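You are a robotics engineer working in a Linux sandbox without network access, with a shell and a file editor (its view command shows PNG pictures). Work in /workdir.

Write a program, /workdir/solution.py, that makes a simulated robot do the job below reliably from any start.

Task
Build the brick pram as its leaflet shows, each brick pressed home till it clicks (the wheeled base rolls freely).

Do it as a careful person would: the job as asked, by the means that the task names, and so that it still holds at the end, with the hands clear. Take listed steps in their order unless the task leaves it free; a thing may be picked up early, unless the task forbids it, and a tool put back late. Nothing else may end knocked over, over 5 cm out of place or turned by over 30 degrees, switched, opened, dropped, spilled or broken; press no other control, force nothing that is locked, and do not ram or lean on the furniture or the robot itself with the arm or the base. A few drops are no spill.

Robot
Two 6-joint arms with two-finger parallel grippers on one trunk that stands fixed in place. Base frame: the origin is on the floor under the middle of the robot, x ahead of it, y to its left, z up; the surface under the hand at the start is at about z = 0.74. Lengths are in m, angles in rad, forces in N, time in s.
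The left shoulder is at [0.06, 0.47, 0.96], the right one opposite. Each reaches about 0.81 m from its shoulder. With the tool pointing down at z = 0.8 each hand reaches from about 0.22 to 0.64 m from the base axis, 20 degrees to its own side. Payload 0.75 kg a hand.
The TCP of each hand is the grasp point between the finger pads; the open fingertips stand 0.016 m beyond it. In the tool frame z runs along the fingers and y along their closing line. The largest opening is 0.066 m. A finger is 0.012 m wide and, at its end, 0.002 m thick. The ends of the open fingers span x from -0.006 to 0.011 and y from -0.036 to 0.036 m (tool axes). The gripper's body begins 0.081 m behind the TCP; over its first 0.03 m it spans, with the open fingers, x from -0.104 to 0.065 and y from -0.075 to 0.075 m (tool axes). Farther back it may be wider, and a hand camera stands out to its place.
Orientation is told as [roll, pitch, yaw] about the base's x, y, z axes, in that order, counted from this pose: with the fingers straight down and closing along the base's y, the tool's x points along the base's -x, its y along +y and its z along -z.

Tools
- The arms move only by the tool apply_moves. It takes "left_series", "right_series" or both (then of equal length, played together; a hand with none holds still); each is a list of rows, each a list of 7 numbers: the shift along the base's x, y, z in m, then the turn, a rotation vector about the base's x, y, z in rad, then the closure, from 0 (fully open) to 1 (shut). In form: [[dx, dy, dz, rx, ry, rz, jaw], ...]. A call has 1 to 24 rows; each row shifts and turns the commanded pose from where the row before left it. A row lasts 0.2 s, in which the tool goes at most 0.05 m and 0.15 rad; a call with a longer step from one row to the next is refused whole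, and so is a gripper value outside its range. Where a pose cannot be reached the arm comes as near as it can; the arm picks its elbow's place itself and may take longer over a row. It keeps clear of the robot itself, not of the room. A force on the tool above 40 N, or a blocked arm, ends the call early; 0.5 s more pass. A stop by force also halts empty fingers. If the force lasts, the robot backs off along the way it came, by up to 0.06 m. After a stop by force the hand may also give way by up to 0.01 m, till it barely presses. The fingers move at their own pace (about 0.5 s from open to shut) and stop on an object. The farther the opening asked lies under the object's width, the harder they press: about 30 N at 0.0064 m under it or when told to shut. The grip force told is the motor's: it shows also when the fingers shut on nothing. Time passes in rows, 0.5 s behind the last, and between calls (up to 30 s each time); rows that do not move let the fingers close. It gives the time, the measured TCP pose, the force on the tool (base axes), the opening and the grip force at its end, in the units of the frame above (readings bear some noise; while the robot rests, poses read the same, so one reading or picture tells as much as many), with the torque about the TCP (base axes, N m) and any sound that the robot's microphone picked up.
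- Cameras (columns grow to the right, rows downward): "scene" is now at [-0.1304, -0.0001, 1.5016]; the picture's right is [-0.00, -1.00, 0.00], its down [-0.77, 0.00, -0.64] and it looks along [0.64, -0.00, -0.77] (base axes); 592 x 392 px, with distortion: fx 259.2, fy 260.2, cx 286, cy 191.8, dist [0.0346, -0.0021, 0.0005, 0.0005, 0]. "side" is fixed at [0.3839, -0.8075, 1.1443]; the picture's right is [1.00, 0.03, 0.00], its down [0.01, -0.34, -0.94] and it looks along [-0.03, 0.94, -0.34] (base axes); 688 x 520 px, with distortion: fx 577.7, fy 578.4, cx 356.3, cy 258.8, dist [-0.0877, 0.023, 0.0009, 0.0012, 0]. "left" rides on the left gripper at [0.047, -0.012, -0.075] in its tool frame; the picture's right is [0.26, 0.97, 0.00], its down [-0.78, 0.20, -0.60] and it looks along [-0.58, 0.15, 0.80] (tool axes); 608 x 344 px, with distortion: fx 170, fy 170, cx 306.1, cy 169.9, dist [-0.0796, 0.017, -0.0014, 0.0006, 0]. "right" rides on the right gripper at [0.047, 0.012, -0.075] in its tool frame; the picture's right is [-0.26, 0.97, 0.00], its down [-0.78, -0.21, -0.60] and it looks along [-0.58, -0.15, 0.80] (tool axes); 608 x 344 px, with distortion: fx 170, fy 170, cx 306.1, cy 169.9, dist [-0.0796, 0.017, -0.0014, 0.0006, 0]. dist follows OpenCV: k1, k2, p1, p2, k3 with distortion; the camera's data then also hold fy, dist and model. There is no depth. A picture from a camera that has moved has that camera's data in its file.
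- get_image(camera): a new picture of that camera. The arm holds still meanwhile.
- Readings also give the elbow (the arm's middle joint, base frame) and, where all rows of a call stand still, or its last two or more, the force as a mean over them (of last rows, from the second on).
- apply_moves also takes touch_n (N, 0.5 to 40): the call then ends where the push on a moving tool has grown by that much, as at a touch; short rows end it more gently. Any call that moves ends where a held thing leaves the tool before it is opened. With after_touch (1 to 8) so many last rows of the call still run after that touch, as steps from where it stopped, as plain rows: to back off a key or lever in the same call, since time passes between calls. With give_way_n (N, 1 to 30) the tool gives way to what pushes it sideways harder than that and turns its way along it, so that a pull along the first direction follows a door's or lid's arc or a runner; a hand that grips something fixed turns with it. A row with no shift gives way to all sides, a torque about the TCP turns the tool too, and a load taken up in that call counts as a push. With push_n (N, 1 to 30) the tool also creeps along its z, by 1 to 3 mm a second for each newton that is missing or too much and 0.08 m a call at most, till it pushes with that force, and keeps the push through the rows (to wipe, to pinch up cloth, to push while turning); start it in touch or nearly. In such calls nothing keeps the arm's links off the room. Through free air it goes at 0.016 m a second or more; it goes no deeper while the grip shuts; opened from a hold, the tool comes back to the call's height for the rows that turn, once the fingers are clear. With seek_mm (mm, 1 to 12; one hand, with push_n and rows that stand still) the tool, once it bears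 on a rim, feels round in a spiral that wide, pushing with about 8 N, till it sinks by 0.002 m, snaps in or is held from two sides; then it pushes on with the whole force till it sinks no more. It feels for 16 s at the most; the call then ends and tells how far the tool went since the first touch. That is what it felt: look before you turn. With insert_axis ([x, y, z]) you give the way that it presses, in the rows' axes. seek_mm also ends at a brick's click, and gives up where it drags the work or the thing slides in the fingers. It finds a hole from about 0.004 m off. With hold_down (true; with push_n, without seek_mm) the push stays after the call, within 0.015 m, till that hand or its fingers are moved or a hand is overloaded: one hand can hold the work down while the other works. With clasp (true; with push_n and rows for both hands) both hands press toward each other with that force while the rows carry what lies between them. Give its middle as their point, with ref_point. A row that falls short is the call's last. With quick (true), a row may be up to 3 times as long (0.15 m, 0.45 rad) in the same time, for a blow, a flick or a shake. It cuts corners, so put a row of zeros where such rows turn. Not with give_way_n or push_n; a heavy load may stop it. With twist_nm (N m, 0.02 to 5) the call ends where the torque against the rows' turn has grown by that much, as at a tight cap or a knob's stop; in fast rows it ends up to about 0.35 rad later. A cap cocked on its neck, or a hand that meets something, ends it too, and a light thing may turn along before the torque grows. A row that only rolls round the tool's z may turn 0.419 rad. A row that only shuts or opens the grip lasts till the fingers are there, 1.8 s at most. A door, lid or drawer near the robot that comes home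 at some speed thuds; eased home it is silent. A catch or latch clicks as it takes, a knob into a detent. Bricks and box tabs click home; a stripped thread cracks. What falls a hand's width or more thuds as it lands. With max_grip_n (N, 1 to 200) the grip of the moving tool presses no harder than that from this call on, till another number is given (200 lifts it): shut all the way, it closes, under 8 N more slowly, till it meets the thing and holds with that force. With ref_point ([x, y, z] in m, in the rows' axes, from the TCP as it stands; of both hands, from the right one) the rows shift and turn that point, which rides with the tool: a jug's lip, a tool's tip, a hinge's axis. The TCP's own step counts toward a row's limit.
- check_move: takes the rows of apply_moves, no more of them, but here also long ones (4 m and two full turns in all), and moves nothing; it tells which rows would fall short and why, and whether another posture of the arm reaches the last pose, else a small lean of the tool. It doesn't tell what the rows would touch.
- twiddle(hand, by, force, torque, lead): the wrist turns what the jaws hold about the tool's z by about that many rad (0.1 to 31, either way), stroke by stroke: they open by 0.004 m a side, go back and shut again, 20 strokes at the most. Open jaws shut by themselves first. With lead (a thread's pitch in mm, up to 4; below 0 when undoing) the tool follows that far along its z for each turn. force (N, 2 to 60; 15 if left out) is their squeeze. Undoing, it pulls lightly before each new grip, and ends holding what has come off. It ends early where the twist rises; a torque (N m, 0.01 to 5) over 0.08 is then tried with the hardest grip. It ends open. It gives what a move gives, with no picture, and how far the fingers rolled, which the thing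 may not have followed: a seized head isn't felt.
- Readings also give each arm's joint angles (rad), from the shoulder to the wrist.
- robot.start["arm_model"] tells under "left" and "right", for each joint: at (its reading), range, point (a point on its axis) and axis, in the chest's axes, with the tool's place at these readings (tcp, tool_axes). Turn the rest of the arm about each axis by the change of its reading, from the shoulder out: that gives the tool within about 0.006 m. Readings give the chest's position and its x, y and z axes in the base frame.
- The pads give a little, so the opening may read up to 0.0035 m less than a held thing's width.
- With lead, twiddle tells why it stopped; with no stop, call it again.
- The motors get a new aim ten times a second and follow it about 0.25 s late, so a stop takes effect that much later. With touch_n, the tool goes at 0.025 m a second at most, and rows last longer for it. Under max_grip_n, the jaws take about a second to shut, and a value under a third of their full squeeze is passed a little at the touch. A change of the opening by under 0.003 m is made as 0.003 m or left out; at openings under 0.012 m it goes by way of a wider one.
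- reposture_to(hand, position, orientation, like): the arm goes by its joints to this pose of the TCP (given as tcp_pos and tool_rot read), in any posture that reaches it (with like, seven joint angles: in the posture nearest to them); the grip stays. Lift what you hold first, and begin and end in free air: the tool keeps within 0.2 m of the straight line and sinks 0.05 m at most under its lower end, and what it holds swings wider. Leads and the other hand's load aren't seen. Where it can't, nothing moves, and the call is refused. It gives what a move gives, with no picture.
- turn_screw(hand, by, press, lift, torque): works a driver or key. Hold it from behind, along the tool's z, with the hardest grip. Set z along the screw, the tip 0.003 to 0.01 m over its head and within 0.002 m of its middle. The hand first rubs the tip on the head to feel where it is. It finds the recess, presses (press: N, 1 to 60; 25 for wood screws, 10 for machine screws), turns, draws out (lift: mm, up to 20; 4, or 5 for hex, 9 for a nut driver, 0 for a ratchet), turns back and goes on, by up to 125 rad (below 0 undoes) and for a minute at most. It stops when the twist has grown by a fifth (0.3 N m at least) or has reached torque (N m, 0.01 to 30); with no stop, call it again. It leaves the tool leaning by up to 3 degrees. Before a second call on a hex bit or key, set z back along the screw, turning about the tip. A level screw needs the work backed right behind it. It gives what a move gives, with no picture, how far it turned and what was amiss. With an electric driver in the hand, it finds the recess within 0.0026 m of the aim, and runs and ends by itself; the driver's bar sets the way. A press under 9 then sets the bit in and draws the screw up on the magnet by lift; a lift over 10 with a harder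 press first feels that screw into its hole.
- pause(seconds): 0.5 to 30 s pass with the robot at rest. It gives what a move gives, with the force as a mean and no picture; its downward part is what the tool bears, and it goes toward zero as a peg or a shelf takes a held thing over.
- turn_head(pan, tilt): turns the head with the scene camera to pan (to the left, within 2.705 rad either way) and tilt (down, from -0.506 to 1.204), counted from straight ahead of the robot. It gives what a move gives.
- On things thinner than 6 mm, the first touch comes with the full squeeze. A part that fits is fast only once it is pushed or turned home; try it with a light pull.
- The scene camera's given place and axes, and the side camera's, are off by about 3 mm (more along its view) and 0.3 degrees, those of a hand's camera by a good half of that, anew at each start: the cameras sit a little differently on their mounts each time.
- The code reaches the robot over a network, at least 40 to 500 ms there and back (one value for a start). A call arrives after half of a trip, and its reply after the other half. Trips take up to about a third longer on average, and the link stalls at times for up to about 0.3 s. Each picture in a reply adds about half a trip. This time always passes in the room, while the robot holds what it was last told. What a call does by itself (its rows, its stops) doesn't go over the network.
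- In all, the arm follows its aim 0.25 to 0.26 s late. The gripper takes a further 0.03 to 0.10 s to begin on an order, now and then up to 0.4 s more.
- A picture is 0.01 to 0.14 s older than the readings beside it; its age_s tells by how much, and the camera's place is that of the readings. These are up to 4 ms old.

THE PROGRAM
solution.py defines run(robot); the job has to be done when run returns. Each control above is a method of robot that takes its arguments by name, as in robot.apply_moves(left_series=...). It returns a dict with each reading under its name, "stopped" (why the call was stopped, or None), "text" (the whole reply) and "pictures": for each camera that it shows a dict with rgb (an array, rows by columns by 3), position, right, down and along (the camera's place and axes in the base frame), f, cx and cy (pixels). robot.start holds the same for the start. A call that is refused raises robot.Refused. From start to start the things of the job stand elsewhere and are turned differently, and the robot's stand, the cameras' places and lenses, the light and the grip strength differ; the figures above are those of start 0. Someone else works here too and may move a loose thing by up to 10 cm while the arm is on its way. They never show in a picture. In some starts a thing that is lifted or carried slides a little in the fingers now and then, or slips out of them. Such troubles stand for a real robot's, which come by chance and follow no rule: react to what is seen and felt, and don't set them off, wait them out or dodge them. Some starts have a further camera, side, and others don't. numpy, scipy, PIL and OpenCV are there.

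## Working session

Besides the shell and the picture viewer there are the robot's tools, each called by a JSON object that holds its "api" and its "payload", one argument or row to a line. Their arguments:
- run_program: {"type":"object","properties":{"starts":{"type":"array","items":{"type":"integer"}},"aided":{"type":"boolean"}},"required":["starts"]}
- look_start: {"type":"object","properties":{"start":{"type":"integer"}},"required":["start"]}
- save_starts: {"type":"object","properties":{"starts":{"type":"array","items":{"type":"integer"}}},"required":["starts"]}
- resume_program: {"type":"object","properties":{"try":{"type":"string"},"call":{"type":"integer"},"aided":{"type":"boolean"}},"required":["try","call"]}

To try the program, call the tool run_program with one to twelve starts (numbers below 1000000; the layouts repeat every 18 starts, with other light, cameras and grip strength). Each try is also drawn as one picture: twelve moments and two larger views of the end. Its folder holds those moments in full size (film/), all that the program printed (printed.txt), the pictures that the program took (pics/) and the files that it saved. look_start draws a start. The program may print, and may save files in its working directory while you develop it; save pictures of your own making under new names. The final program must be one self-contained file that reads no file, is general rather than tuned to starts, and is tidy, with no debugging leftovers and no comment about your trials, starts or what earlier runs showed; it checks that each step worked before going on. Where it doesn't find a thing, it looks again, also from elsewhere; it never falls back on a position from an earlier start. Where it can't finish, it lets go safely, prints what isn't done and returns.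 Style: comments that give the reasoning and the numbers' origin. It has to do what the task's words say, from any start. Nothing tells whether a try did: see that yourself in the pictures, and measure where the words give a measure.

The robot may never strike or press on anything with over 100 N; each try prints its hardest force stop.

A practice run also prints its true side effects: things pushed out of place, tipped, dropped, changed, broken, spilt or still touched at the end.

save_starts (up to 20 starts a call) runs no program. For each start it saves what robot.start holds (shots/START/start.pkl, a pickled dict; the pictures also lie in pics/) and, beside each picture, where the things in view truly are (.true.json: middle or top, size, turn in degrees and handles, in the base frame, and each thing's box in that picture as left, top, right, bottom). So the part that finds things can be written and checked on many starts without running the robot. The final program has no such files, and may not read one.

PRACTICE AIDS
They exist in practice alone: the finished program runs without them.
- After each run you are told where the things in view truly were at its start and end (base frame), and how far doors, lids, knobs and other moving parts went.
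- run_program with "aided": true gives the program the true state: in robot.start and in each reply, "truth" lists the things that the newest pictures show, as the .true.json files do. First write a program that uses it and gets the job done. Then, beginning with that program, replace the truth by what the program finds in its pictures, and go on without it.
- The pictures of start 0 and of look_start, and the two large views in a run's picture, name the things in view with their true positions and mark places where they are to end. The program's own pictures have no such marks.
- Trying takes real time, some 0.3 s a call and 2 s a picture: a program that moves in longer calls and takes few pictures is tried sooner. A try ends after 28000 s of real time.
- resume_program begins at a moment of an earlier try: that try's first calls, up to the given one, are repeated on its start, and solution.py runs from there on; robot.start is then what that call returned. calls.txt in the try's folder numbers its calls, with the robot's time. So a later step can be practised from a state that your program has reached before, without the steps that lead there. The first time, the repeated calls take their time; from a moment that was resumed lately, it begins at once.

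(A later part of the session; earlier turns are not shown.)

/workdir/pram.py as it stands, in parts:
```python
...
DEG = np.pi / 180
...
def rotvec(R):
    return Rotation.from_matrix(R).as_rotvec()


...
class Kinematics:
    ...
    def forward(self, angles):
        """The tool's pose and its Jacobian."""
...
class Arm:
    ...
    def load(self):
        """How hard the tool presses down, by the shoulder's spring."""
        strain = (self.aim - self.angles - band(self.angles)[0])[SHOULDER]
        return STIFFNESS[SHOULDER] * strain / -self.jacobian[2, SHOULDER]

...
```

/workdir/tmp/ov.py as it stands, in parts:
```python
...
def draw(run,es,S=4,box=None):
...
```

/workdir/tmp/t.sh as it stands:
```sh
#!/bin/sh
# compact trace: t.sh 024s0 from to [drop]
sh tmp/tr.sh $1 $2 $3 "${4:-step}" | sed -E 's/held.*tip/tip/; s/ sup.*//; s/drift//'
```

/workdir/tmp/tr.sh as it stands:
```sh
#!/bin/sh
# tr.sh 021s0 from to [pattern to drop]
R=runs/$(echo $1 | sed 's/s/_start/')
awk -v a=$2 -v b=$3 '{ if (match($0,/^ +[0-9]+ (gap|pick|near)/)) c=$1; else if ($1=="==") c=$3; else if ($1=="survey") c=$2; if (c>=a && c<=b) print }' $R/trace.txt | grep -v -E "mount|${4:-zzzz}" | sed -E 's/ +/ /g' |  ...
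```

```bash
cd /workdir && python tmp/att.py 028s1 028s4 | cut -c1-170 | grep -v "wheeled" | sed 's/y.z.N://; s/tilt//; s/  */ /g'
```

```text
-- runs/028_start1
== 51 left white 2x4 -> [0. 0. 0.] 20 [ 0. -0.9] 490
 75 n6 x-0.95 r0.5 p0.6 w0.2 1.9/4.9/3 -0.0/4.1/2 IN(x-0.39) press 3.8 3.4 3.3 2.5 CLICK 0.5 True end(-0.41 -0.01)
== 94 left blue 2x4 -> [32. 0. 0.] 20 [0.9 0. ] 522
 127 n3 x-0.02 r0.2 p0.7 w-0.8 0.1/3.7/3 -0.1/3.9/2 -0.1/3.9/2 -0.2/3.8/2 -0.2/3.9/2 -0.2/3.7/2 IN(x-0.10) press 3.8 3.7 2.5 2.2 0.3 0.5 0.1 -0.3 0.0 True end(-0.
 CLICK
== 186 right blue 2x4 -> [-32. 0. 0.] 20 [ 0.9 -0. ] 501
 e blue 2x4 of step 2: it is not where it was.
== 195 right blue 2x4 -> [-32. 0. 0.] 20 [ 0.9 -0. ] 501
 227 n4 x0.00 r-0.7 p0.1 w0.5 1.4/4.1/3 0.7/4.1/2 0.0/3.0/1 IN(x0.56) press 2.4 2.2 2.1 1.8 0.2 -0.0 0.0 0.0 0.1 True end(0.60 0.03)
 CLICK
== 279 left pink 2x2 plate -> [32. 0. 19.2] 20 [ 0.9 -0. ] 511
 306 n6 x-1.11 r0.1 p-0.0 w0.7 3.3/5.4/3 lift
 322 n4 x0.19 r0.4 p1.1 w-0.1 0.1/4.2/3 0.0/4.2/3 0.0/4.1/3 -0.0/4.0/2 0.0/4.0/2 -0.1/3.8/2 IN(x0.10) press 3.5 1.0 1.0 CLICK 0.7 True end(0.19 0.19)
== 347 left white 2x2 -> [ 0. 0. 19.2] 20 [ 0.9 -0. ] 507
 375 n7 x0.21 r0.9 p-0.9 w0.4 0.4/4.6/2 0.4/4.5/1 0.4/4.5/0 0.3/4.5/0 0.3/4.3/0 0.3/4.3/0 IN(x0.31) press 3.5 1.5 1.6 CLICK 0.9 True end(0.64 0.69)
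== 401 right blue 1x4 -> [ 16. -24. 19.2] 20 [0. 0.9] 497
 430 n6 x-0.65 r-0.6 p-0.9 w-0.1 -1.4/4.5/3 -0.2/4.5/3 0.5/4.3/3 0.4/4.3/3 0.4/4.3/3 0.4/4.2/3 IN(x-0.38) press 4.4 4.3 4.3 CLICK 0.4 True end(0.31 -0.19)
== 455 right blue 1x4 -> [16. 24. 19.2] 20 [0. 0.9] 519
 493 n9 x0.21 r-1.5 p-2.1 w0.5 0.9/4.4/3 0.1/4.6/2 -1.0/3.5/1 STUCK 3.1 3.0 2.1 1.3 1.1 CLICK -0.0 True end(-0.01 -1.27)
== 533 right red 2x4 -> [-32. 0. 19.2] 20 [ 0.9 -0. ] 519
 575 n6 x0.58 r-0.5 p-0.5 w0.3 3.1/4.5/4 3.7/4.6/4 1.7/4.5/3 -0.1/3.8/2 IN(x0.70) press 3.5 3.0 2.3 0.9 0.7 0.4 CLICK 0.1 True end(0.49 -0.20)
== 603 left red 2x4 -> [-32. 0. 38.4] 20 [0.9 0. ] 498
 639 n9 x-0.22 r1.0 p-1.1 w0.4 2.6/4.6/3 2.5/5.0/3 2.5/4.3/3 0.7/4.1/2 0.0/3.3/1 IN(x0.36) press 2.9 2.8 0.8 0.8 0.1 0.2 0.2 True end(0.26 0.15)
== 694 right red slope -> [-32. 0. 57.6] 20 [0.9 0.1] 520
 734 n12 x-0.13 r0.1 p-0.2 w0.5 1.1/4.3/3 -0.2/3.3/2 IN(x-0.21) press 3.3 2.9 2.8 0.5 0.2 0.1 slope of step 7: the robot stopped the press.
== 780 left yellow round -> [40. 24. 38.4] 20 [-0.1 -0.9] 513
 805 n5 x0.80 r-0.1 p-0.1 w0.6 0.5/5.4/4 0.1/5.4/3 -1.0/5.5/3 lift
 828 n6 x-0.62 r0.4 p0.2 w4.3 2.5/3.4/4 2.3/1.2/2 2.4/1.1/2 2.3/1.2/2 2.2/1.0/2 2.1/1.1/1 STUCK 1.2 1.2 0.9 2.1 False end(0.28 0.93)
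== 874 right yellow round -> [ 40. -24. 38.4] 20 [0.2 0.9] 483
 919 n16 x0.98 r0.2 p0.2 w1.8 -0.3/5.2/4 0.3/5.2/3 1.2/5.3/3 lift
 935 n2 x0.30 r-0.1 p0.0 w4.0 -2.0/5.2/3 -0.9/5.2/3 0.8/2.7/1 STUCK CLICK 0.9 0.9 True end(-0.41 0.59)
 llow round of step 8: it is not where it was.
 he next brick is not in view or out of reach.
 he next brick is not in view or out of reach.
-- runs/028_start4
== 39 left white 2x4 -> [0. 0. 0.] 20 [ 0. -0.9] 493
 62 n5 x0.23 r-0.1 p0.5 w0.6 0.0/4.9/2 0.1/4.9/3 -0.5/5.0/2 -0.7/5.0/2 -0.7/5.0/2 -0.7/4.9/2 IN(x-0.07) press 3.8 3.7 3.4 CLICK 0.7 True end(-0.26 -0.17)
== 87 left blue 2x4 -> [32. 0. 0.] 20 [ 0.9 -0. ] 532
 150 n19 x0.51 r0.2 p-0.1 w0.6 1.0/6.4/3 -0.0/3.4/-1 IN(x-0.06) press 3.0 2.9 2.7 2.4 0.6 0.3 0.3 0.2 -0.0 True end(-0.09 -0.09)
 CLICK
== 206 right blue 2x4 -> [-32. 0. 0.] 20 [0.9 0. ] 511
 245 n9 x0.43 r-0.5 p-0.5 w0.3 1.3/3.7/3 0.1/3.0/0 IN(x0.55) press 2.3 2.3 1.9 0.0 -0.2 -0.6 -0.7 -0.6 -0.6 True end(0.57 0.07)
 CLICK
== 297 left pink 2x2 plate -> [32. 0. 19.2] 20 [ 0.9 -0. ] 524
 330 n9 x-0.06 r0.1 p-0.2 w0.4 1.3/4.5/4 1.1/4.3/4 -0.3/2.8/2 IN(x0.01) press 2.5 1.5 2.0 1.5 1.4 1.2 1.2 True end(0.32 -0.25)
 CLICK
== 381 left white 2x2 -> [ 0. 0. 19.2] 20 [0.9 0. ] 514
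 406 n5 x0.27 r1.0 p-0.5 w0.5 1.1/5.5/3 -0.0/4.0/1 IN(x-0.08) press 2.7 1.5 1.6 CLICK 1.1 True end(0.23 0.19)
== 424 right blue 1x4 -> [ 16. -24. 19.2] 20 [0. 0.9] 482
 457 n8 x-0.04 r-0.6 p-0.6 w-0.3 -1.9/5.7/4 -1.7/5.3/4 0.2/4.5/3 IN(x0.98) press 3.4 2.1 2.0 2.0 1.6 CLICK 0.4 True end(0.67 -0.48)
== 480 right blue 1x4 -> [16. 24. 19.2] 20 [-0. 0.9] 517
 518 n10 x1.74 r-1.3 p-0.1 w0.3 3.4/5.4/4 lift
 560 n17 x-0.39 r-0.9 p-1.5 w-0.2 1.9/4.8/4 1.6/4.7/4 -0.4/4.6/3 -0.7/4.8/3 -1.1/4.6/3 lift
 580 n1 x0.68 r-0.4 p-1.6 w0.1 2.4/4.9/4 2.5/4.7/2 1.0/5.5/2 -0.6/5.2/2 -0.6/5.1/2 -0.6/5.1/1 IN(x0.93) press 5.2 5.0 4.9 4.9 4.7 4.8 False end(0.75 -0.63) lift
 640 n15 x-0.11 r-0.0 p-1.1 w0.1 3.4/4.8/3 2.1/4.8/3 0.5/5.0/2 -1.2/4.9/2 lift
 672 n9 x0.86 r0.9 p-1.3 w0.2 1.0/5.3/3 0.2/5.5/3 -0.4/5.2/2 -0.5/5.2/2 -1.2/5.0/2 lift
 693 n3 x0.08 r0.2 p-1.4 w0.2 2.1/5.0/3 1.6/5.7/2 -0.4/5.4/1 -0.4/5.4/1 -0.5/5.3/1 -0.6/5.2/2 IN(x2.47) press 5.4 5.4 5.4 5.2 5.2 5.1 False end(2.40 -0.56) lift
 733 n5 x-0.47 r0.3 p0.7 w0.4 2.9/5.4/4 0.3/5.5/3 -0.5/5.3/3 -0.5/5.3/3 -0.5/5.3/3 -0.5/5.2/3 IN(x1.02) press 5.2 5.2 5.2 5.2 5.2 5.2 5.2 False end(0.97 -0.79) li
 step 4: the brick does not go onto its studs.
== 775 right blue 1x4 -> [16. 24. 19.2] 20 [-0.1 0.9] 536
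 809 n8 x0.27 r-0.9 p0.3 w0.5 1.7/6.2/3 1.2/5.2/1 -0.8/5.1/0 lift
 824 n2 x0.27 r0.1 p0.1 w0.6 1.5/5.7/3 0.4/5.2/1 IN(x0.43) press 4.9 4.9 5.1 4.7 4.5 4.8 4.8 False end(0.20 0.45) lift
 869 n12 x-0.74 r-0.1 p0.5 w0.6 0.6/5.0/4 0.4/4.2/3 IN(x-0.85) press 4.3 4.3 4.4 4.3 4.2 4.2 4.5 False end(-0.91 0.00) lift
 895 n2 x0.34 r0.4 p-1.0 w0.5 2.0/5.1/3 1.7/5.1/3 -0.8/4.6/3 lift
 913 n3 x0.70 r-0.2 p-1.1 w0.4 1.7/4.8/3 lift
 919 n0 x0.82 r-0.1 p-1.3 w0.3 2.6/4.6/3 lift
 940 n7 x-0.28 r-0.5 p-1.0 w0.1 2.1/4.6/3 2.2/4.5/3 0.6/4.5/2 -0.6/4.6/1 -0.6/4.3/1 -1.2/4.4/1 lift
 step 4: the brick does not go onto its studs.
== 1003 right blue 1x4 -> [16. 24. 19.2] 28 [-0.1 0.9] 525
 1090 n7 x1.20 r-0.3 p-0.4 w0.6 3.2/6.6/4 lift
 1111 n7 x1.16 r0.1 p-0.1 w-0.2 1.6/6.6/5 lift
 1122 n2 x0.55 r0.3 p-0.1 w-0.1 2.5/5.3/3 0.6/5.2/3 -0.5/4.6/2 IN(x0.66) press 4.1 3.8 3.7 3.6 1.2 CLICK 0.7 True end(0.52 -1.06)
== 1145 right red 2x4 -> [-32. 0. 19.2] 20 [0.9 0.1] 503
 1174 n5 x0.26 r-0.8 p0.0 w0.5 2.5/3.8/3 -0.0/3.2/2 IN(x0.44) press 2.7 2.4 1.9 1.3 0.3 0.0 CLICK -0.0 True end(0.49 -0.14)
== 1198 left red 2x4 -> [-32. 0. 38.4] 28 [0.9 0.2] 542
 1231 n4 x0.48 r0.4 p-0.4 w1.0 2.2/4.1/3 1.9/4.2/2 -0.1/3.4/2 IN(x0.46) press 3.2 3.1 2.6 CLICK 0.2 True end(0.67 -0.05)
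== 1251 right red slope -> [-32. 0. 57.6] 20 [0.9 0.2] 501
 1280 n5 x0.57 r-0.2 p0.1 w-0.0 2.0/4.4/3 2.1/4.5/3 1.4/4.4/2 -0.3/3.5/2 IN(x0.14) press 3.4 3.0 1.9 CLICK 0.1 True end(0.07 -0.30)
== 1302 right yellow round -> [ 40. -24. 38.4] 20 [-0.2 0.9] 519
 1342 n14 x0.51 r-0.7 p-0.6 w2.3 -1.3/8.3/6 -1.2/8.3/5 -1.2/8.4/5 0.6/4.8/3 IN(x0.13) press CLICK 4.4 True end(0.02 0.50)
 llow round of step 8: it is not where it was.
== 1470 left yellow round -> [40. 24. 38.4] 20 [-0. -0.9] 541
 llow round of step 8: it is not where it was.
== 1478 right yellow round -> [ 40. -24. 38.4] 28 [0. 0.9] 531
 llow round of step 8: it is not where it was.
== 1486 left yellow round -> [40. 24. 38.4] 20 [-0. -0.9] 541
 round of step 8: too little of it is in view.
```

```bash
cd /workdir && cat tmp/ov.py; cat tmp/tclick.py; sh tmp/t.sh 028s0 1017 1038 "step|urge|pick" | cut -c1-90
```

```text
"""overlay of logged locate results: ov.py RUN call [call...]"""
import sys,pickle,json,glob,cv2,numpy as np
sys.path.insert(0,'/workdir')
from pram import *
import pram
KINDS={k.name:k for k in list(SHAPES)}
def loadpic(run,call,cam):
    # pics are numbered by call (+offset)
    m=PICS(run)
    f=m[call]
    d=json.load(open(f[:-4]+'.json')) if glob.glob(f[:-4]+'.json') else json.load(open(run+'/pics/000_%s.json'%cam))
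    d['rgb']=cv2.imread(f)[...,::-1].copy()
    return d
_P={}
def PICS(run):
    if run not in _P:
        F=[f for f in sorted(glob.glob(run+'/pics/*.png'),key=lambda f:int(f.split('/')[-1].split('_')[0])) if '/000_' not in f]
        C=[int(l.split()[0]) for l in open(run+'/calls.txt') if 'get_image' in l]
        _P[run]=dict(zip(C[len(C)-len(F):],F))
    return _P[run]
def shapeof(e):
    if e['key']=='pram': return Shape([(BASE,np.eye(4))]+[(KINDS[n],p) for n,p in e['built']])
    if e['key']=='fingers': return finger_outline(e['width'])
    return SHAPES[KINDS[e['key']]]
def viewof(run,e):
    v=View(loadpic(run,e['call'],e['cam'])); v.pose=e['vpose']
    if e['key']!='fingers':
        for side in (-1,1):
            wedge=np.vstack([finger_section(e['width'],side,h) for h in (0,62*MM)])
            for c in (wedge,finger_knuckle(e['width'],side)): fill_hull(v.blind,v.project(e['tool'],c),1)
        v.blind=grown(v.blind,3)
    v.screens=[(shapeof(dict(e,key=k)),b,c) for k,b,c in e['screens']]
    return v
def draw(run,es,S=4,box=None):
    v=viewof(run,es[0]); im=cv2.resize(v.image[...,::-1].astype(np.uint8),None,fx=S,fy=S,interpolation=cv2.INTER_CUBIC); P=[]
    for e,col in zip(es,[(0,255,0),(0,0,255),(255,0,255),(0,255,255)]*9):
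        if e['key']=='fingers': continue
        v=viewof(run,e); o=Outline(v,shapeof(e),e['T']); P.append(o.pixels)
        for p in o.pixels: cv2.circle(im,tuple(np.rint((p+0.5)*S-0.5).astype(int)),1,col,-1)
    P=np.vstack(P); c=(P.min(0)+P.max(0))/2; w,h=box or (240,200)
    M=np.float32([[1,0,-int((c[0]-w/2)*S)],[0,1,-int((c[1]-h/2)*S)]])
    im=cv2.warpAffine(im,M,(w*S,h*S)); cv2.putText(im,str(es[0]['call']),(5,25),0,0.8,(0,255,255),2)
    return im
if __name__=='__main__':
    run=sys.argv[1] if sys.argv[1]!='-' else sorted(glob.glob('runs/*'))[-1]
    run=glob.glob(run if '/' in run else 'runs/%s*'%run)[0]
    LOG=pickle.load(open(run+'/log.pkl','rb'))[0]
    calls=list(map(int,sys.argv[2:])); S=4 if len(calls)<=2 else 3
    ims=[draw(run,[e for k,e in LOG if k=='loc' and e['call']==c],S) for c in calls]
    if len(ims)>1 and len(ims)%2: ims.append(ims[0]*0)
    cv2.imwrite('tmp/a.png',ims[0] if len(ims)==1 else np.vstack([np.hstack(ims[i:i+2]) for i in range(0,len(ims),2)]))
"""refit brick and pram in clicked states; true gap is 0"""
import sys; sys.path.insert(0,'/workdir'); sys.path.insert(0,'/workdir/tmp')
from ov import *
import os
np.set_printoptions(precision=2,suppress=True,linewidth=200)
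def f6(d): return ' '.join('%6.2f'%x for x in np.r_[d[:3]*1e3,d[3:]/DEG])
EXTRA={'runs/021_start0':[265,274],'runs/021_start1':[200,219]}
def cases(runs):
    for run in runs:
        if not os.path.exists(run+'/log.pkl'): continue
        LOG=pickle.load(open(run+'/log.pkl','rb'))[0]; last={}
        for k,g in LOG:
            if k!='gap': continue
            new=g['clicks']>last.get(g['side'],0) and g['gap'][2]<0.002; last[g['side']]=g['clicks']
            if new or g['call'] in EXTRA.get(run,[]):
                es=[e for k,e in LOG if k=='loc' and e['call']==g['call'] and e['key']!='fingers']
                yield run,g,es[0],es[-1]
def refit(run,g,b,p,n=4):
    vb,vp=viewof(run,b),viewof(run,p); sb,sp=shapeof(b),shapeof(p); Tb,Tp=b['T'],p['T']
    for _ in range(n): Tb=pram.refine(vb,sb,Tb,Tb,spread(5*MM,6*DEG))
    for _ in range(2): Tp=pram.refine(vp,sp,Tp,Tp,spread(5*MM,6*DEG))
    return offset(Tp@pose(p=g['slot'][1][:3,3]),Tb@g['square']),apply(inverse(Tp@pose(p=g['slot'][1][:3,3])),vb.pose[:3,3])
if __name__=='__main__':
    runs=sorted(sum([glob.glob('runs/%s*'%a) for a in sys.argv[1:]],[]))
    for run,g,b,p in cases(runs):
        d,eye=refit(run,g,b,p)
        print(run[5:8],run[14:],'%4d %-10s'%(g['call'],g['slot'][0][:10]),g['side'][0],'eye %4d %4d'%tuple(eye[:2]*1e3),'|',f6(g['gap']),'|',f6(d))
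 1017 gap 0.10 3.30 4.60 -0.49 -0.58 0.27 load 4.2 tip -0.1 0.1
 1019 gap 0.15 3.26 4.28 -0.22 -1.32 0.14 load 3.6 tip -0.1 0.8
 1021 gap 0.28 1.28 4.37 -0.36 -1.33 -0.06 load 2.7 tip -0.0 0.8
 1023 gap 0.50 0.12 3.64 -0.55 -0.35 0.09 load 2.3 tip -0.0 -0.1
 slide -> True
 push 8 read 13.1  -0.2 -0.2 -1.9
 1025 gap 0.57 -0.09 1.62 -0.74 -0.37 0.16 load 8.1 tip -0.1 -0.1
 push 12 read 15.3  -1.9 0.1 -2.8
 1027 gap 0.54 -0.31 0.99 -1.58 -0.29 0.29 load 12.9 tip -0.0 -0.1
 push 16 read 18.4  -1.3 -0.1 -2.8
 1029 gap 0.56 -0.70 0.85 -2.11 -0.50 0.50 load 17.0 tip -0.2 -0.1
 push 20 read 23.7  -2.0 -0.1 -2.9
 1031 gap 0.57 -1.04 0.81 -2.86 -0.47 0.39 load 21.2 tip -0.2 0.0
 !! 1032 apply_moves ['heard: click']
 push 24 read 26.8  -2.2 -0.2 -3.3
 1033 gap 0.50 -1.42 0.12 -3.65 -1.36 0.26 load 25.3 tip -0.1 0.8
 press -> True
```

```bash
cd /workdir && rm -f tmp/a.png; python tmp/ov.py runs/028_start0 1033 740; sh tmp/t.sh 028s4 690 715 "step|urge|pick|push" | cut -c1-90
```

```text
 691 gap -0.02 2.02 8.61 0.22 -0.17 0.15 load 2.8 tip -0.0 -0.0
 line_up -> True
 sink 6.5
 693 gap 0.08 2.14 4.97 0.17 -1.35 0.20 load 3.3 tip 0.1 1.3
 695 gap 0.20 1.64 5.67 0.23 0.03 0.25 load 1.6 tip 0.0 0.1
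 697 gap 2.58 -0.44 5.42 0.49 -0.09 -0.26 load 1.4 tip -0.1 0.1
 699 gap 2.53 -0.37 5.36 0.58 0.10 -0.42 load 1.3 tip -0.0 0.2
 701 gap 2.50 -0.52 5.27 0.64 0.25 -0.63 load 1.2 tip -0.0 0.1
 703 gap 2.47 -0.59 5.25 0.60 0.28 -0.72 load 1.6 tip -0.1 0.2
 slide -> True
 705 gap 2.56 -0.43 5.37 0.98 0.12 -1.03 load 7.8 tip 0.0 0.2
 707 gap 2.57 -0.43 5.40 1.06 0.16 -1.05 load 12.2 tip 0.0 0.2
 709 gap 2.56 -0.42 5.39 1.17 0.24 -1.10 load 16.7 tip -0.0 0.2
 711 gap 2.50 -0.46 5.24 0.97 0.29 -1.11 load 21.2 tip 0.0 0.2
 713 gap 2.48 -0.52 5.18 0.89 0.42 -1.10 load 25.8 tip 0.0 0.2
 715 gap 2.40 -0.56 5.07 0.89 0.52 -1.12 load 29.8 tip -0.0 0.2
 press -> False
```

View /workdir/tmp/a.png

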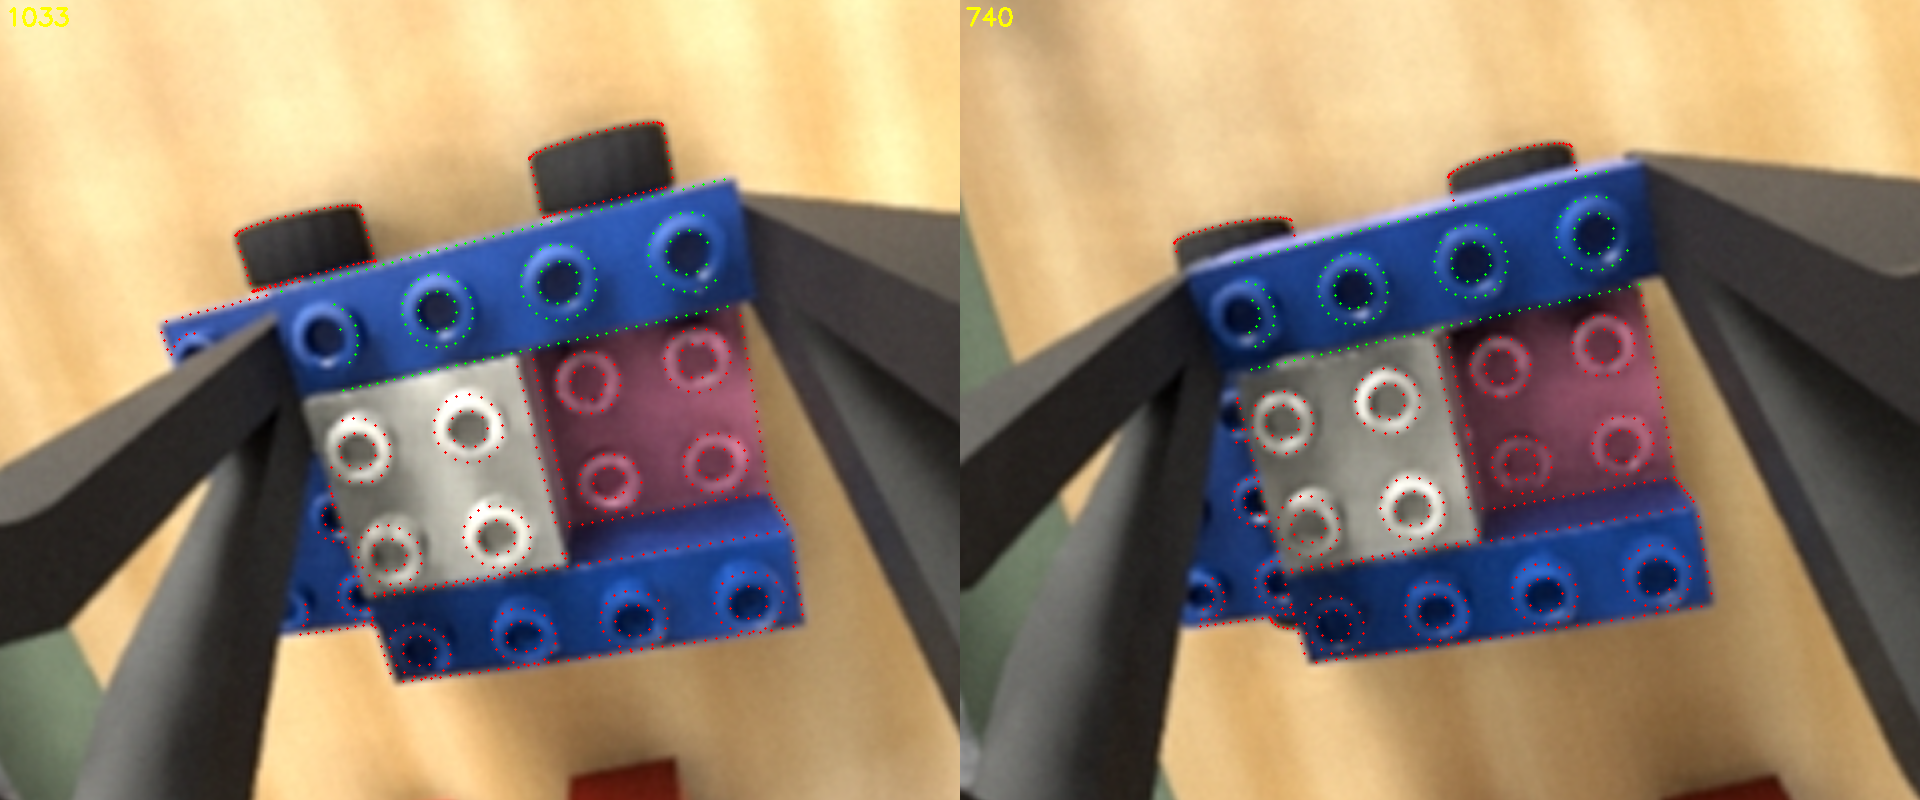

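```bash
cd /workdir && rm -f tmp/a.png; python - <<'EOF'
import sys; sys.path.insert(0,'tmp')
from ov import *
run='runs/028_start0'
LOG=pickle.load(open(run+'/log.pkl','rb'))[0]
ims=[]
for c in (708,711,713,715,736,742):
    es=[e for k,e in LOG if k=='loc' and e['call']==c]
    im=draw(run,es,5,(190,100)); ims.append(im)
cv2.imwrite('tmp/a.png',np.vstack([np.hstack(ims[i:i+2]) for i in (0,2,4)]))
EOF
sh tmp/tr.sh 028s0 706 742 "step|urge|pick|sink|line" | sed 's/.*\(^ [0-9]*\) gap.*held/\1/' | cut -c1-100
```

```text
 706 -5.23 0.10 -1.05 -0.31 8.83 0.03 tip 0.0 -0.0 sup 0.84 0.85
 708 -5.40 0.09 -0.86 -0.31 9.34 -0.01 tip 0.0 0.0 sup 0.85 0.86
 711 -5.46 0.16 -0.95 -0.14 9.54 0.01 tip 0.0 0.8 sup 0.75 0.83
 713 -5.48 0.12 -1.01 -0.29 9.66 -0.21 tip 0.1 0.8 sup 0.88 0.85
 715 -5.38 0.16 -1.27 -0.21 9.37 -0.14 tip 0.1 0.8 sup 0.83 0.89
 slide -> False
 722 -5.36 0.20 -1.23 -0.07 9.35 -0.06 tip 0.2 0.1 sup 0.86 0.91
 lift -> True
 724 -5.56 0.19 -0.91 -0.07 9.84 -0.02 tip 0.0 -0.0 sup 0.88 0.87
 726 -5.59 0.18 -1.04 -0.14 10.03 -0.13 tip -0.0 0.0 sup 0.74 0.86
 728 -5.69 0.19 -0.98 -0.10 10.22 -0.01 tip -0.0 -0.0 sup 0.85 0.84
 730 -5.84 0.27 -0.88 0.07 10.57 0.08 tip -0.0 0.0 sup 0.85 0.85
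 732 -5.86 0.32 -1.04 0.15 10.67 -0.04 tip 0.0 -0.0 sup 0.80 0.86
 734 -5.95 0.33 -0.85 0.23 10.89 0.01 tip -0.0 -0.0 sup 0.83 0.88
 736 -5.85 0.30 -1.02 0.16 10.68 -0.15 tip -0.1 0.1 sup 0.77 0.85
 738 -5.94 0.39 -0.99 0.29 10.87 -0.02 tip 0.0 0.3 sup 0.90 0.85
 740 -5.95 0.40 -0.96 0.32 10.93 -0.09 tip 0.0 -0.1 sup 0.93 0.86
 742 -5.90 0.41 -1.06 0.40 10.84 -0.09 tip 0.0 0.0 sup 0.82 0.87
 slide -> False
```

View /workdir/tmp/a.png

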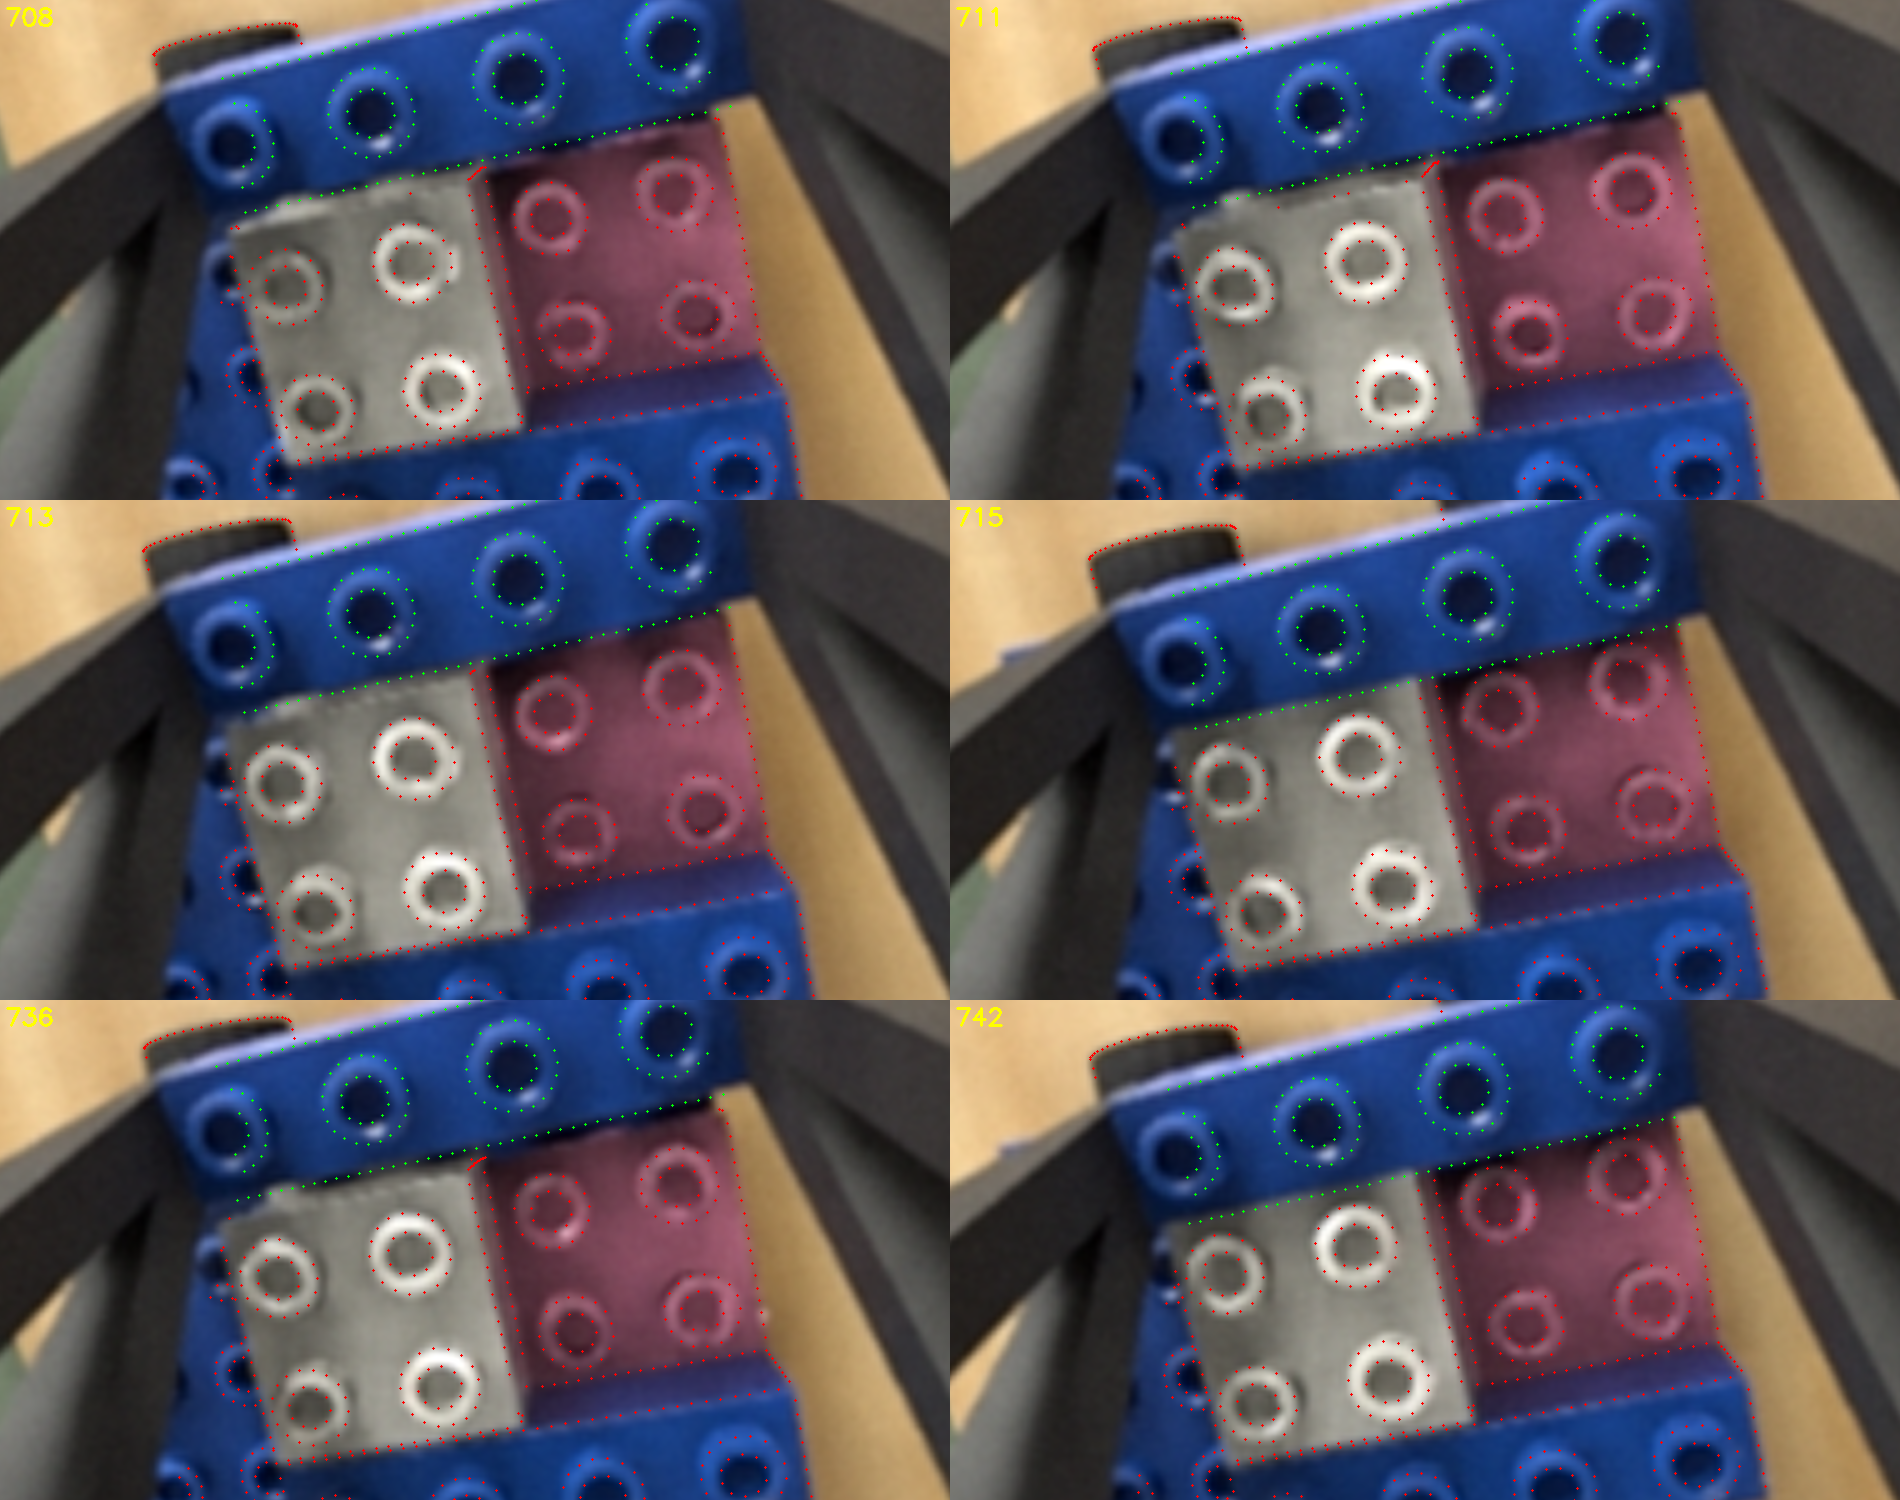

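```bash
cd /workdir && cat > tmp/tlean.py <<'EOF'
import sys; sys.path.insert(0,'tmp')
from ov import *
np.set_printoptions(precision=2,suppress=True,linewidth=200)
run=sys.argv[1]; side=sys.argv[2]
LOG=pickle.load(open(run+'/log.pkl','rb'))[0]
st=pickle.load(open('shots/0/start.pkl','rb')); K=Kinematics(st,side)
seg=[];key=None
for k,e in LOG:
    if k=='loc' and e['key']!='fingers': key=e['key']
    if k=='reg' and e['side']==side:
        T,J=K.forward(e['angles']); a=J[3:,1]; r=np.cross(a,Z)
        v=rotvec(e['lean'])/DEG
        row=(e['call'],v@a,v@r,*e['angles'])
        if seg and seg[-1][0]==key and e['call']-seg[-1][1][-1][0]<40 and seg[-1][2]==e['phase']: seg[-1][1].append(row)
        else: seg.append((key,[row],e['phase']))
for key,rows,ph in seg:
    r=np.array(rows); print('%4d %-14s n%2d'%(r[0,0],key[:14],len(r)),'first %5.1f %5.1f last %5.1f %5.1f sd %.1f %.1f'%(*r[0,1:3],*r[-1,1:3],*r[:,1:3].std(0)),r[-1,3:])
EOF
python tmp/tlean.py runs/028_start0 right; python tmp/tlean.py runs/028_start0 left
```

```text
 207 blue 2x4       n 7 first  -0.5  -0.6 last   0.8  -0.3 sd 0.3 0.1 [ 0.52  0.38  2.22 -0.61  0.26 -2.1 ]
 224 pram           n25 first  -0.5  -3.0 last  -0.8  -3.3 sd 0.1 0.1 [ 1.16  0.77  1.25 -0.31  1.07 -1.74]
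 545 blue 1x4       n 5 first  -2.4  -1.7 last  -2.9  -2.5 sd 0.2 0.4 [0.81 0.63 1.71 0.32 1.11 0.65]
 558 pram           n13 first  -0.9  -3.6 last  -1.0  -3.4 sd 0.1 0.1 [0.84 0.62 1.5  0.45 0.77 2.29]
 638 blue 1x4       n10 first  -2.4  -1.8 last  -0.5  -2.3 sd 0.6 0.4 [0.53 0.48 2.01 0.38 0.35 2.58]
 661 pram           n62 first  -1.2  -3.3 last  -1.0  -3.6 sd 0.1 0.2 [0.82 0.77 1.26 0.58 0.74 2.16]
 931 blue 1x4       n12 first  -2.4  -2.4 last  -4.1  -1.1 sd 0.9 0.6 [0.41 0.49 2.03 0.81 0.4  1.83]
 979 pram           n19 first  -1.2  -3.5 last  -1.1  -3.6 sd 0.1 0.1 [0.83 0.86 1.05 0.38 0.98 2.34]
1043 red 2x4        n 6 first  -0.2  -2.5 last   0.4  -1.0 sd 0.3 0.5 [ 0.84  0.59  1.79 -0.45  0.58 -1.91]
1058 pram           n 8 first  -0.4  -2.8 last  -0.5  -3.1 sd 0.1 0.1 [ 1.07  0.81  1.1  -0.27  1.13 -1.87]
1264 red slope      n11 first  -1.6  -1.6 last  -1.8  -1.5 sd 0.2 0.3 [0.72 0.71 1.55 0.29 1.19 0.65]
1290 pram           n21 first  -0.6  -2.9 last  -0.5  -3.0 sd 0.1 0.1 [ 1.03  0.75  1.09 -0.28  1.17 -1.88]
1371 yellow round   n 3 first  -3.5  -1.6 last  -2.0  -3.7 sd 0.6 0.9 [0.61 0.35 2.29 0.76 0.54 1.32]
1381 pram           n11 first  -1.6  -3.6 last  -1.4  -3.2 sd 0.2 0.2 [0.73 0.76 1.15 0.29 1.   2.36]
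   9 pram           n15 first   1.5   2.2 last   1.2   2.0 sd 0.1 0.1 [ 1.    0.83  1.25 -0.34  0.9  -1.9 ]
  58 white 2x4      n 3 first   1.1   2.0 last   0.9   1.7 sd 0.2 0.1 [0.5  0.35 2.3  0.87 0.43 1.37]
  68 pram           n 7 first   2.0   2.7 last   1.7   2.6 sd 0.1 0.1 [0.92 0.65 1.5  0.39 0.73 2.24]
 107 blue 2x4       n11 first   3.1   1.2 last   2.1   0.9 sd 0.3 0.3 [ 0.79  0.45  2.08 -0.63  0.43 -1.66]
 132 pram           n20 first   1.0   2.1 last   0.8   2.1 sd 0.1 0.1 [ 1.11  0.74  1.32 -0.33  0.93 -1.87]
 352 pram           n 7 first   1.1   2.4 last   1.1   2.4 sd 0.1 0.1 [ 1.15  0.65  1.36 -0.33  1.   -1.85]
 382 pink 2x2 plate n 4 first   0.7   2.2 last   1.1   0.6 sd 0.2 0.6 [ 0.58  0.36  2.3  -0.83  0.24 -1.76]
 394 pram           n13 first   1.0   2.1 last   1.4   2.2 sd 0.1 0.1 [ 1.08  0.79  1.18 -0.36  1.05 -1.91]
 448 white 2x2      n 4 first   0.8   2.3 last   1.2   1.2 sd 0.4 0.4 [ 0.38  0.29  2.41 -0.9   0.16 -1.75]
 460 pram           n24 first   1.6   1.9 last   1.4   1.8 sd 0.1 0.1 [ 1.13  0.69  1.35 -0.38  0.93 -1.82]
 618 pram           n 4 first   0.7   2.2 last   0.9   2.6 sd 0.6 0.5 [0.95 0.63 1.29 0.26 0.97 2.39]
1110 pram           n 5 first   1.4   2.2 last   1.3   2.2 sd 0.1 0.1 [ 1.07  0.68  1.16 -0.32  1.07 -1.96]
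1138 red 2x4        n 7 first   0.4   2.7 last  -0.0   2.2 sd 0.4 0.3 [0.33 0.47 2.06 0.22 0.97 0.25]
1156 pram           n20 first   1.3   2.4 last   1.3   2.4 sd 0.1 0.1 [ 1.06  0.68  1.16 -0.29  1.1  -2.06]
1434 yellow round   n 3 first  -1.7   4.7 last  -2.0   3.3 sd 0.2 0.9 [-0.21  0.37  2.64  1.34  0.73  0.23]
1445 pram           n38 first   0.6   3.4 last   0.9   3.2 sd 0.1 0.1 [0.72 0.71 1.15 0.52 1.01 2.  ]
1603 pram           n 7 first   1.1   2.4 last   1.1   2.5 sd 0.1 0.1 [ 1.08  0.71  1.19 -0.29  1.06 -1.99]
```

```bash
cd /workdir && sh tmp/t.sh 028s1 933 990 "step|urge|pick" | cut -c1-130; grep -n "survey" runs/028_start1/trace.txt | tail -8 | cut -c1-150; python - <<'EOF'
import pickle,numpy as np
LOG=pickle.load(open('runs/028_start1/log.pkl','rb'))[0]
last=None
for k,e in LOG:
    if k=='look' and e['truth']:
        b=[x for x in e['truth'] if 'base' in x['name']]
        if b:
            c=np.array(b[0]['centre'])
            if last is None or np.linalg.norm(c-last)>0.006: print(e['call'],c,b[0]['yaw'],end=' | '); last=c
EOF
```

```text
 933 gap 0.31 -1.89 6.64 -0.23 0.15 3.99 load -20.9 tip -0.0 -0.0
 line_up -> True
 sink 4.5
 935 gap 0.30 -2.00 5.25 -0.06 0.04 3.99 load 3.0 tip -0.1 0.0
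 937 gap 0.27 -0.94 5.24 0.04 0.02 4.07 load 2.9 tip -0.1 0.0
 939 gap -0.13 0.77 2.72 -0.27 0.20 4.84 load 1.0 tip -0.0 0.0
 slide -> False
 945 gap -0.35 0.59 2.60 -0.28 2.27 4.39 load -23.4 tip -0.3 -1.7
 947 gap -0.38 0.56 2.54 0.12 4.80 3.46 load -22.8 tip -0.6 -4.4
 949 gap -0.47 0.51 2.41 0.32 5.60 3.38 load -24.0 tip -0.8 -5.1
 lift -> False
 sink 2.0
 !! 955 apply_moves ['heard: click']
 956 gap -0.34 0.53 0.91 -0.74 0.75 4.62 load 3.4 tip -0.0 0.0
 push 8 read 12.2  -0.8 0.2 -0.1
 958 gap -0.41 0.59 0.90 -0.72 0.80 4.44 load 7.7 tip 0.1 0.4
 press -> True
 survey 965 2/4 worst 7mm 4deg pram -5 -6 1deg
== call 965 real 2519s: left wheeled base -> [ 40. -24. 38.4] tilt 20 camside [-0.2 -0.9] stretch 529
 966 near entry 0.0 level False lean [ 2.806 -0.666 0.016] bias [-5.882 -1.71 -5.057]
 967 find_brick -0.20 -0.28 1.39 -0.79 0.96 0.00
 sink 4.0
 push 10 read 1.9  -3.4 4.0 -15.4
 survey 989 3/4 worst 8mm 2deg pram -128 22 42deg; yellow round->yellow round d37 y0
 survey 990 3/4 worst 5mm 2deg pram -262 31 -144deg; yellow round->yellow round d37 y0; blue 1x4->black 1x4 plate d24 y-1; MISSED 
550:  survey 694 5/5 worst 8mm 2deg pram -4 -4 -0deg
602:  survey 756 4/5 worst 9mm 2deg pram -5 -5 1deg
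620:  survey 780 4/4 worst 8mm 2deg pram -4 -2 -0deg
697:  survey 867 3/4 worst 6mm 2deg pram -6 -3 -0deg
701:  survey 874 3/4 worst 6mm 2deg pram -6 -3 -0deg
784:  survey 965 2/4 worst 7mm 4deg pram -5 -6 1deg
798:  survey 989 3/4 worst 8mm 2deg pram -128 22 42deg; yellow round->yellow round d37 y0
800:  survey 990 3/4 worst 5mm 2deg pram -262 31 -144deg; yellow round->yellow round d37 y0; blue 1x4->black 1x4 plate d24 y-1; MISSED black 1x4 plate
9 [ 0.458 -0.028  0.767] 1.0 | 53 [0.35  0.    0.767] 1.0 | 85 [0.344 0.001 0.767] 1.0 | 147 [0.338 0.002 0.767] 0.0 | 166 [0.332 0.003 0.767] 1.0 | 233 [0.338 0.003 0.767] 1.0 | 260 [0.34  0.012 0.767] 0.0 | 351 [0.359 0.014 0.767] -2.0 | 387 [0.353 0.011 0.767] -2.0 | 438 [0.347 0.011 0.768] -2.0 | 508 [0.35  0.013 0.776] -1.0 | 516 [0.35  0.011 0.767] -1.0 | 579 [0.358 0.012 0.767] 0.0 | 645 [0.351 0.01  0.768] 0.0 | 736 [0.358 0.014 0.767] 7.0 | 776 [0.362 0.009 0.767] -4.0 | 834 [0.356 0.01  0.767] -6.0 | 838 [0.348 0.008 0.767] -10.0 | 847 [0.355 0.006 0.77 ] -11.0 | 858 [0.348 0.008 0.768] -11.0 | 860 [0.33  0.011 0.779] -10.0 | 870 [0.34  0.01  0.767] -13.0 | 937 [0.334 0.011 0.767] -13.0 | 982 [0.236 0.03  0.753] 4.0 | 
```

```bash
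cd /workdir && sh tmp/tr.sh 028s1 786 872 "step|urge|push|line_up" | sed 's/load//; s/held//; s/tip.*sup/s/' | cut -c1-110 | awk 'NR<14 || NR>18' | head -50; rm -f tmp/a.png; python tmp/ov.py runs/028_start1 826 832 935 958
```

```text
 787 pick 3.34 0.34 0.79 0.02 -0.48 -0.20 lean -2.6 0.7 sup 0.83
 789 pick 0.69 -0.44 0.16 0.13 -1.29 0.05 lean -4.0 0.4 sup 0.95
 794 gap 5.26 3.17 59.85 6.34 -1.05 -1.50  0.9  -0.20 0.75 1.88 1.81 0.56 0.01 s 1.00 0.65
 796 gap -2.74 0.92 17.70 -0.22 -0.42 0.04  0.6  -0.29 0.68 2.06 1.62 0.54 0.01 s 0.90 0.65
 798 gap -1.64 -0.99 18.21 -0.38 0.95 0.05  1.6  -0.34 0.66 2.09 1.53 0.51 0.01 s 0.89 0.64
 800 gap -1.89 -0.26 8.95 0.12 -0.12 -0.20  1.0  -0.31 0.57 2.05 1.35 0.50 0.01 s 0.89 0.68
 802 gap 0.67 0.31 9.23 0.04 -0.24 0.50  0.5  -0.28 0.61 2.01 1.33 0.50 0.01 s 0.86 0.70
 sink 7.1
 805 gap 0.80 0.53 5.39 -0.08 -0.11 0.62  3.6  -0.26 0.59 2.05 1.27 0.50 0.01 s 0.88 0.70
 807 gap 0.83 0.07 5.44 0.03 -0.23 0.64  3.0  -0.22 0.64 2.07 1.45 0.51 0.01 s 0.93 0.71
 809 gap 0.81 -1.00 5.48 0.20 -0.01 0.50  3.0  -0.20 0.58 2.09 1.37 0.49 0.01 s 0.95 0.72
 slide -> False
 814 gap 2.04 -2.33 8.91 0.22 -0.16 0.49  -20.1  -0.21 0.63 2.06 1.44 0.48 0.01 s 0.96 0.74
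 824 gap 2.36 -0.10 9.62 -0.23 -0.15 4.71  -19.2  -0.20 0.86 2.03 2.03 0.54 0.01 s 0.95 0.67
 826 gap 0.70 1.29 8.08 0.10 -0.15 4.52  -19.3  -0.19 0.90 2.11 2.16 0.58 0.01 s 0.92 0.72
 sink 5.9
 828 gap -0.62 2.54 3.42 0.42 0.18 4.35  3.7  -0.19 0.90 2.05 2.13 0.53 0.01 s 0.83 0.70
 830 gap -0.64 2.34 1.22 0.67 0.29 4.26  1.9  -0.21 0.93 1.99 2.17 0.55 0.01 s 0.87 0.72
 832 gap -0.67 2.35 1.09 1.07 0.54 4.17  1.8  -0.21 0.97 2.00 2.28 0.58 0.01 s 0.86 0.72
 834 gap -0.64 2.31 1.20 0.99 0.22 4.92  1.7  -0.21 0.93 2.03 2.17 0.57 0.01 s 0.86 0.70
 836 gap -0.68 2.16 1.02 0.70 0.40 6.86  1.7  -0.18 0.82 2.04 1.90 0.52 0.01 s 0.92 0.68
 838 gap -0.64 2.07 1.10 0.72 0.39 8.53  1.1  -0.14 0.77 2.09 1.86 0.52 0.01 s 0.93 0.69
 slide -> False
 843 gap -0.69 2.07 1.35 1.06 2.22 8.69  -20.9  -0.15 0.73 2.19 1.76 0.54 0.01 s 0.88 0.70
 847 gap -0.95 2.14 1.60 0.77 4.51 9.58  -23.9  -0.16 0.72 2.19 1.78 0.55 0.01 s 0.96 0.72
 848 gap -0.84 2.04 1.51 0.77 4.94 9.46  -23.9  -0.15 0.70 2.17 1.69 0.57 0.01 s 0.98 0.72
 lift -> False
 sink 2.0
 854 gap -0.70 1.92 1.17 0.46 0.51 9.56  3.5  -0.16 0.64 2.24 1.58 0.53 0.01 s 0.91 0.72
 856 gap -0.69 2.02 1.17 0.56 -0.26 9.97  7.6  -0.17 0.70 2.17 1.68 0.53 0.01 s 0.92 0.71
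 858 gap -0.56 1.83 0.89 0.57 -1.53 9.97  11.6  -0.14 0.58 1.94 1.78 0.55 0.01 s 0.95 0.76
 860 gap 0.28 0.93 2.10 0.19 -19.49 10.11  12.5  0.05 0.04 1.70 2.59 0.85 0.01 s 0.66 0.69
 press -> False
 survey 867 3/4 worst 6mm 2deg pram -6 -3 -0deg
== call 867 real 2268s: left wheeled base -> [40. 24. 38.4] tilt 20 camside [-0.2 -0.9] stretch 510
 869 near entry 0.0 level False lean [ 2.213 -1.248 0.034] bias [-3.498 -1.289 -4.024]
 870 find_brick None
```

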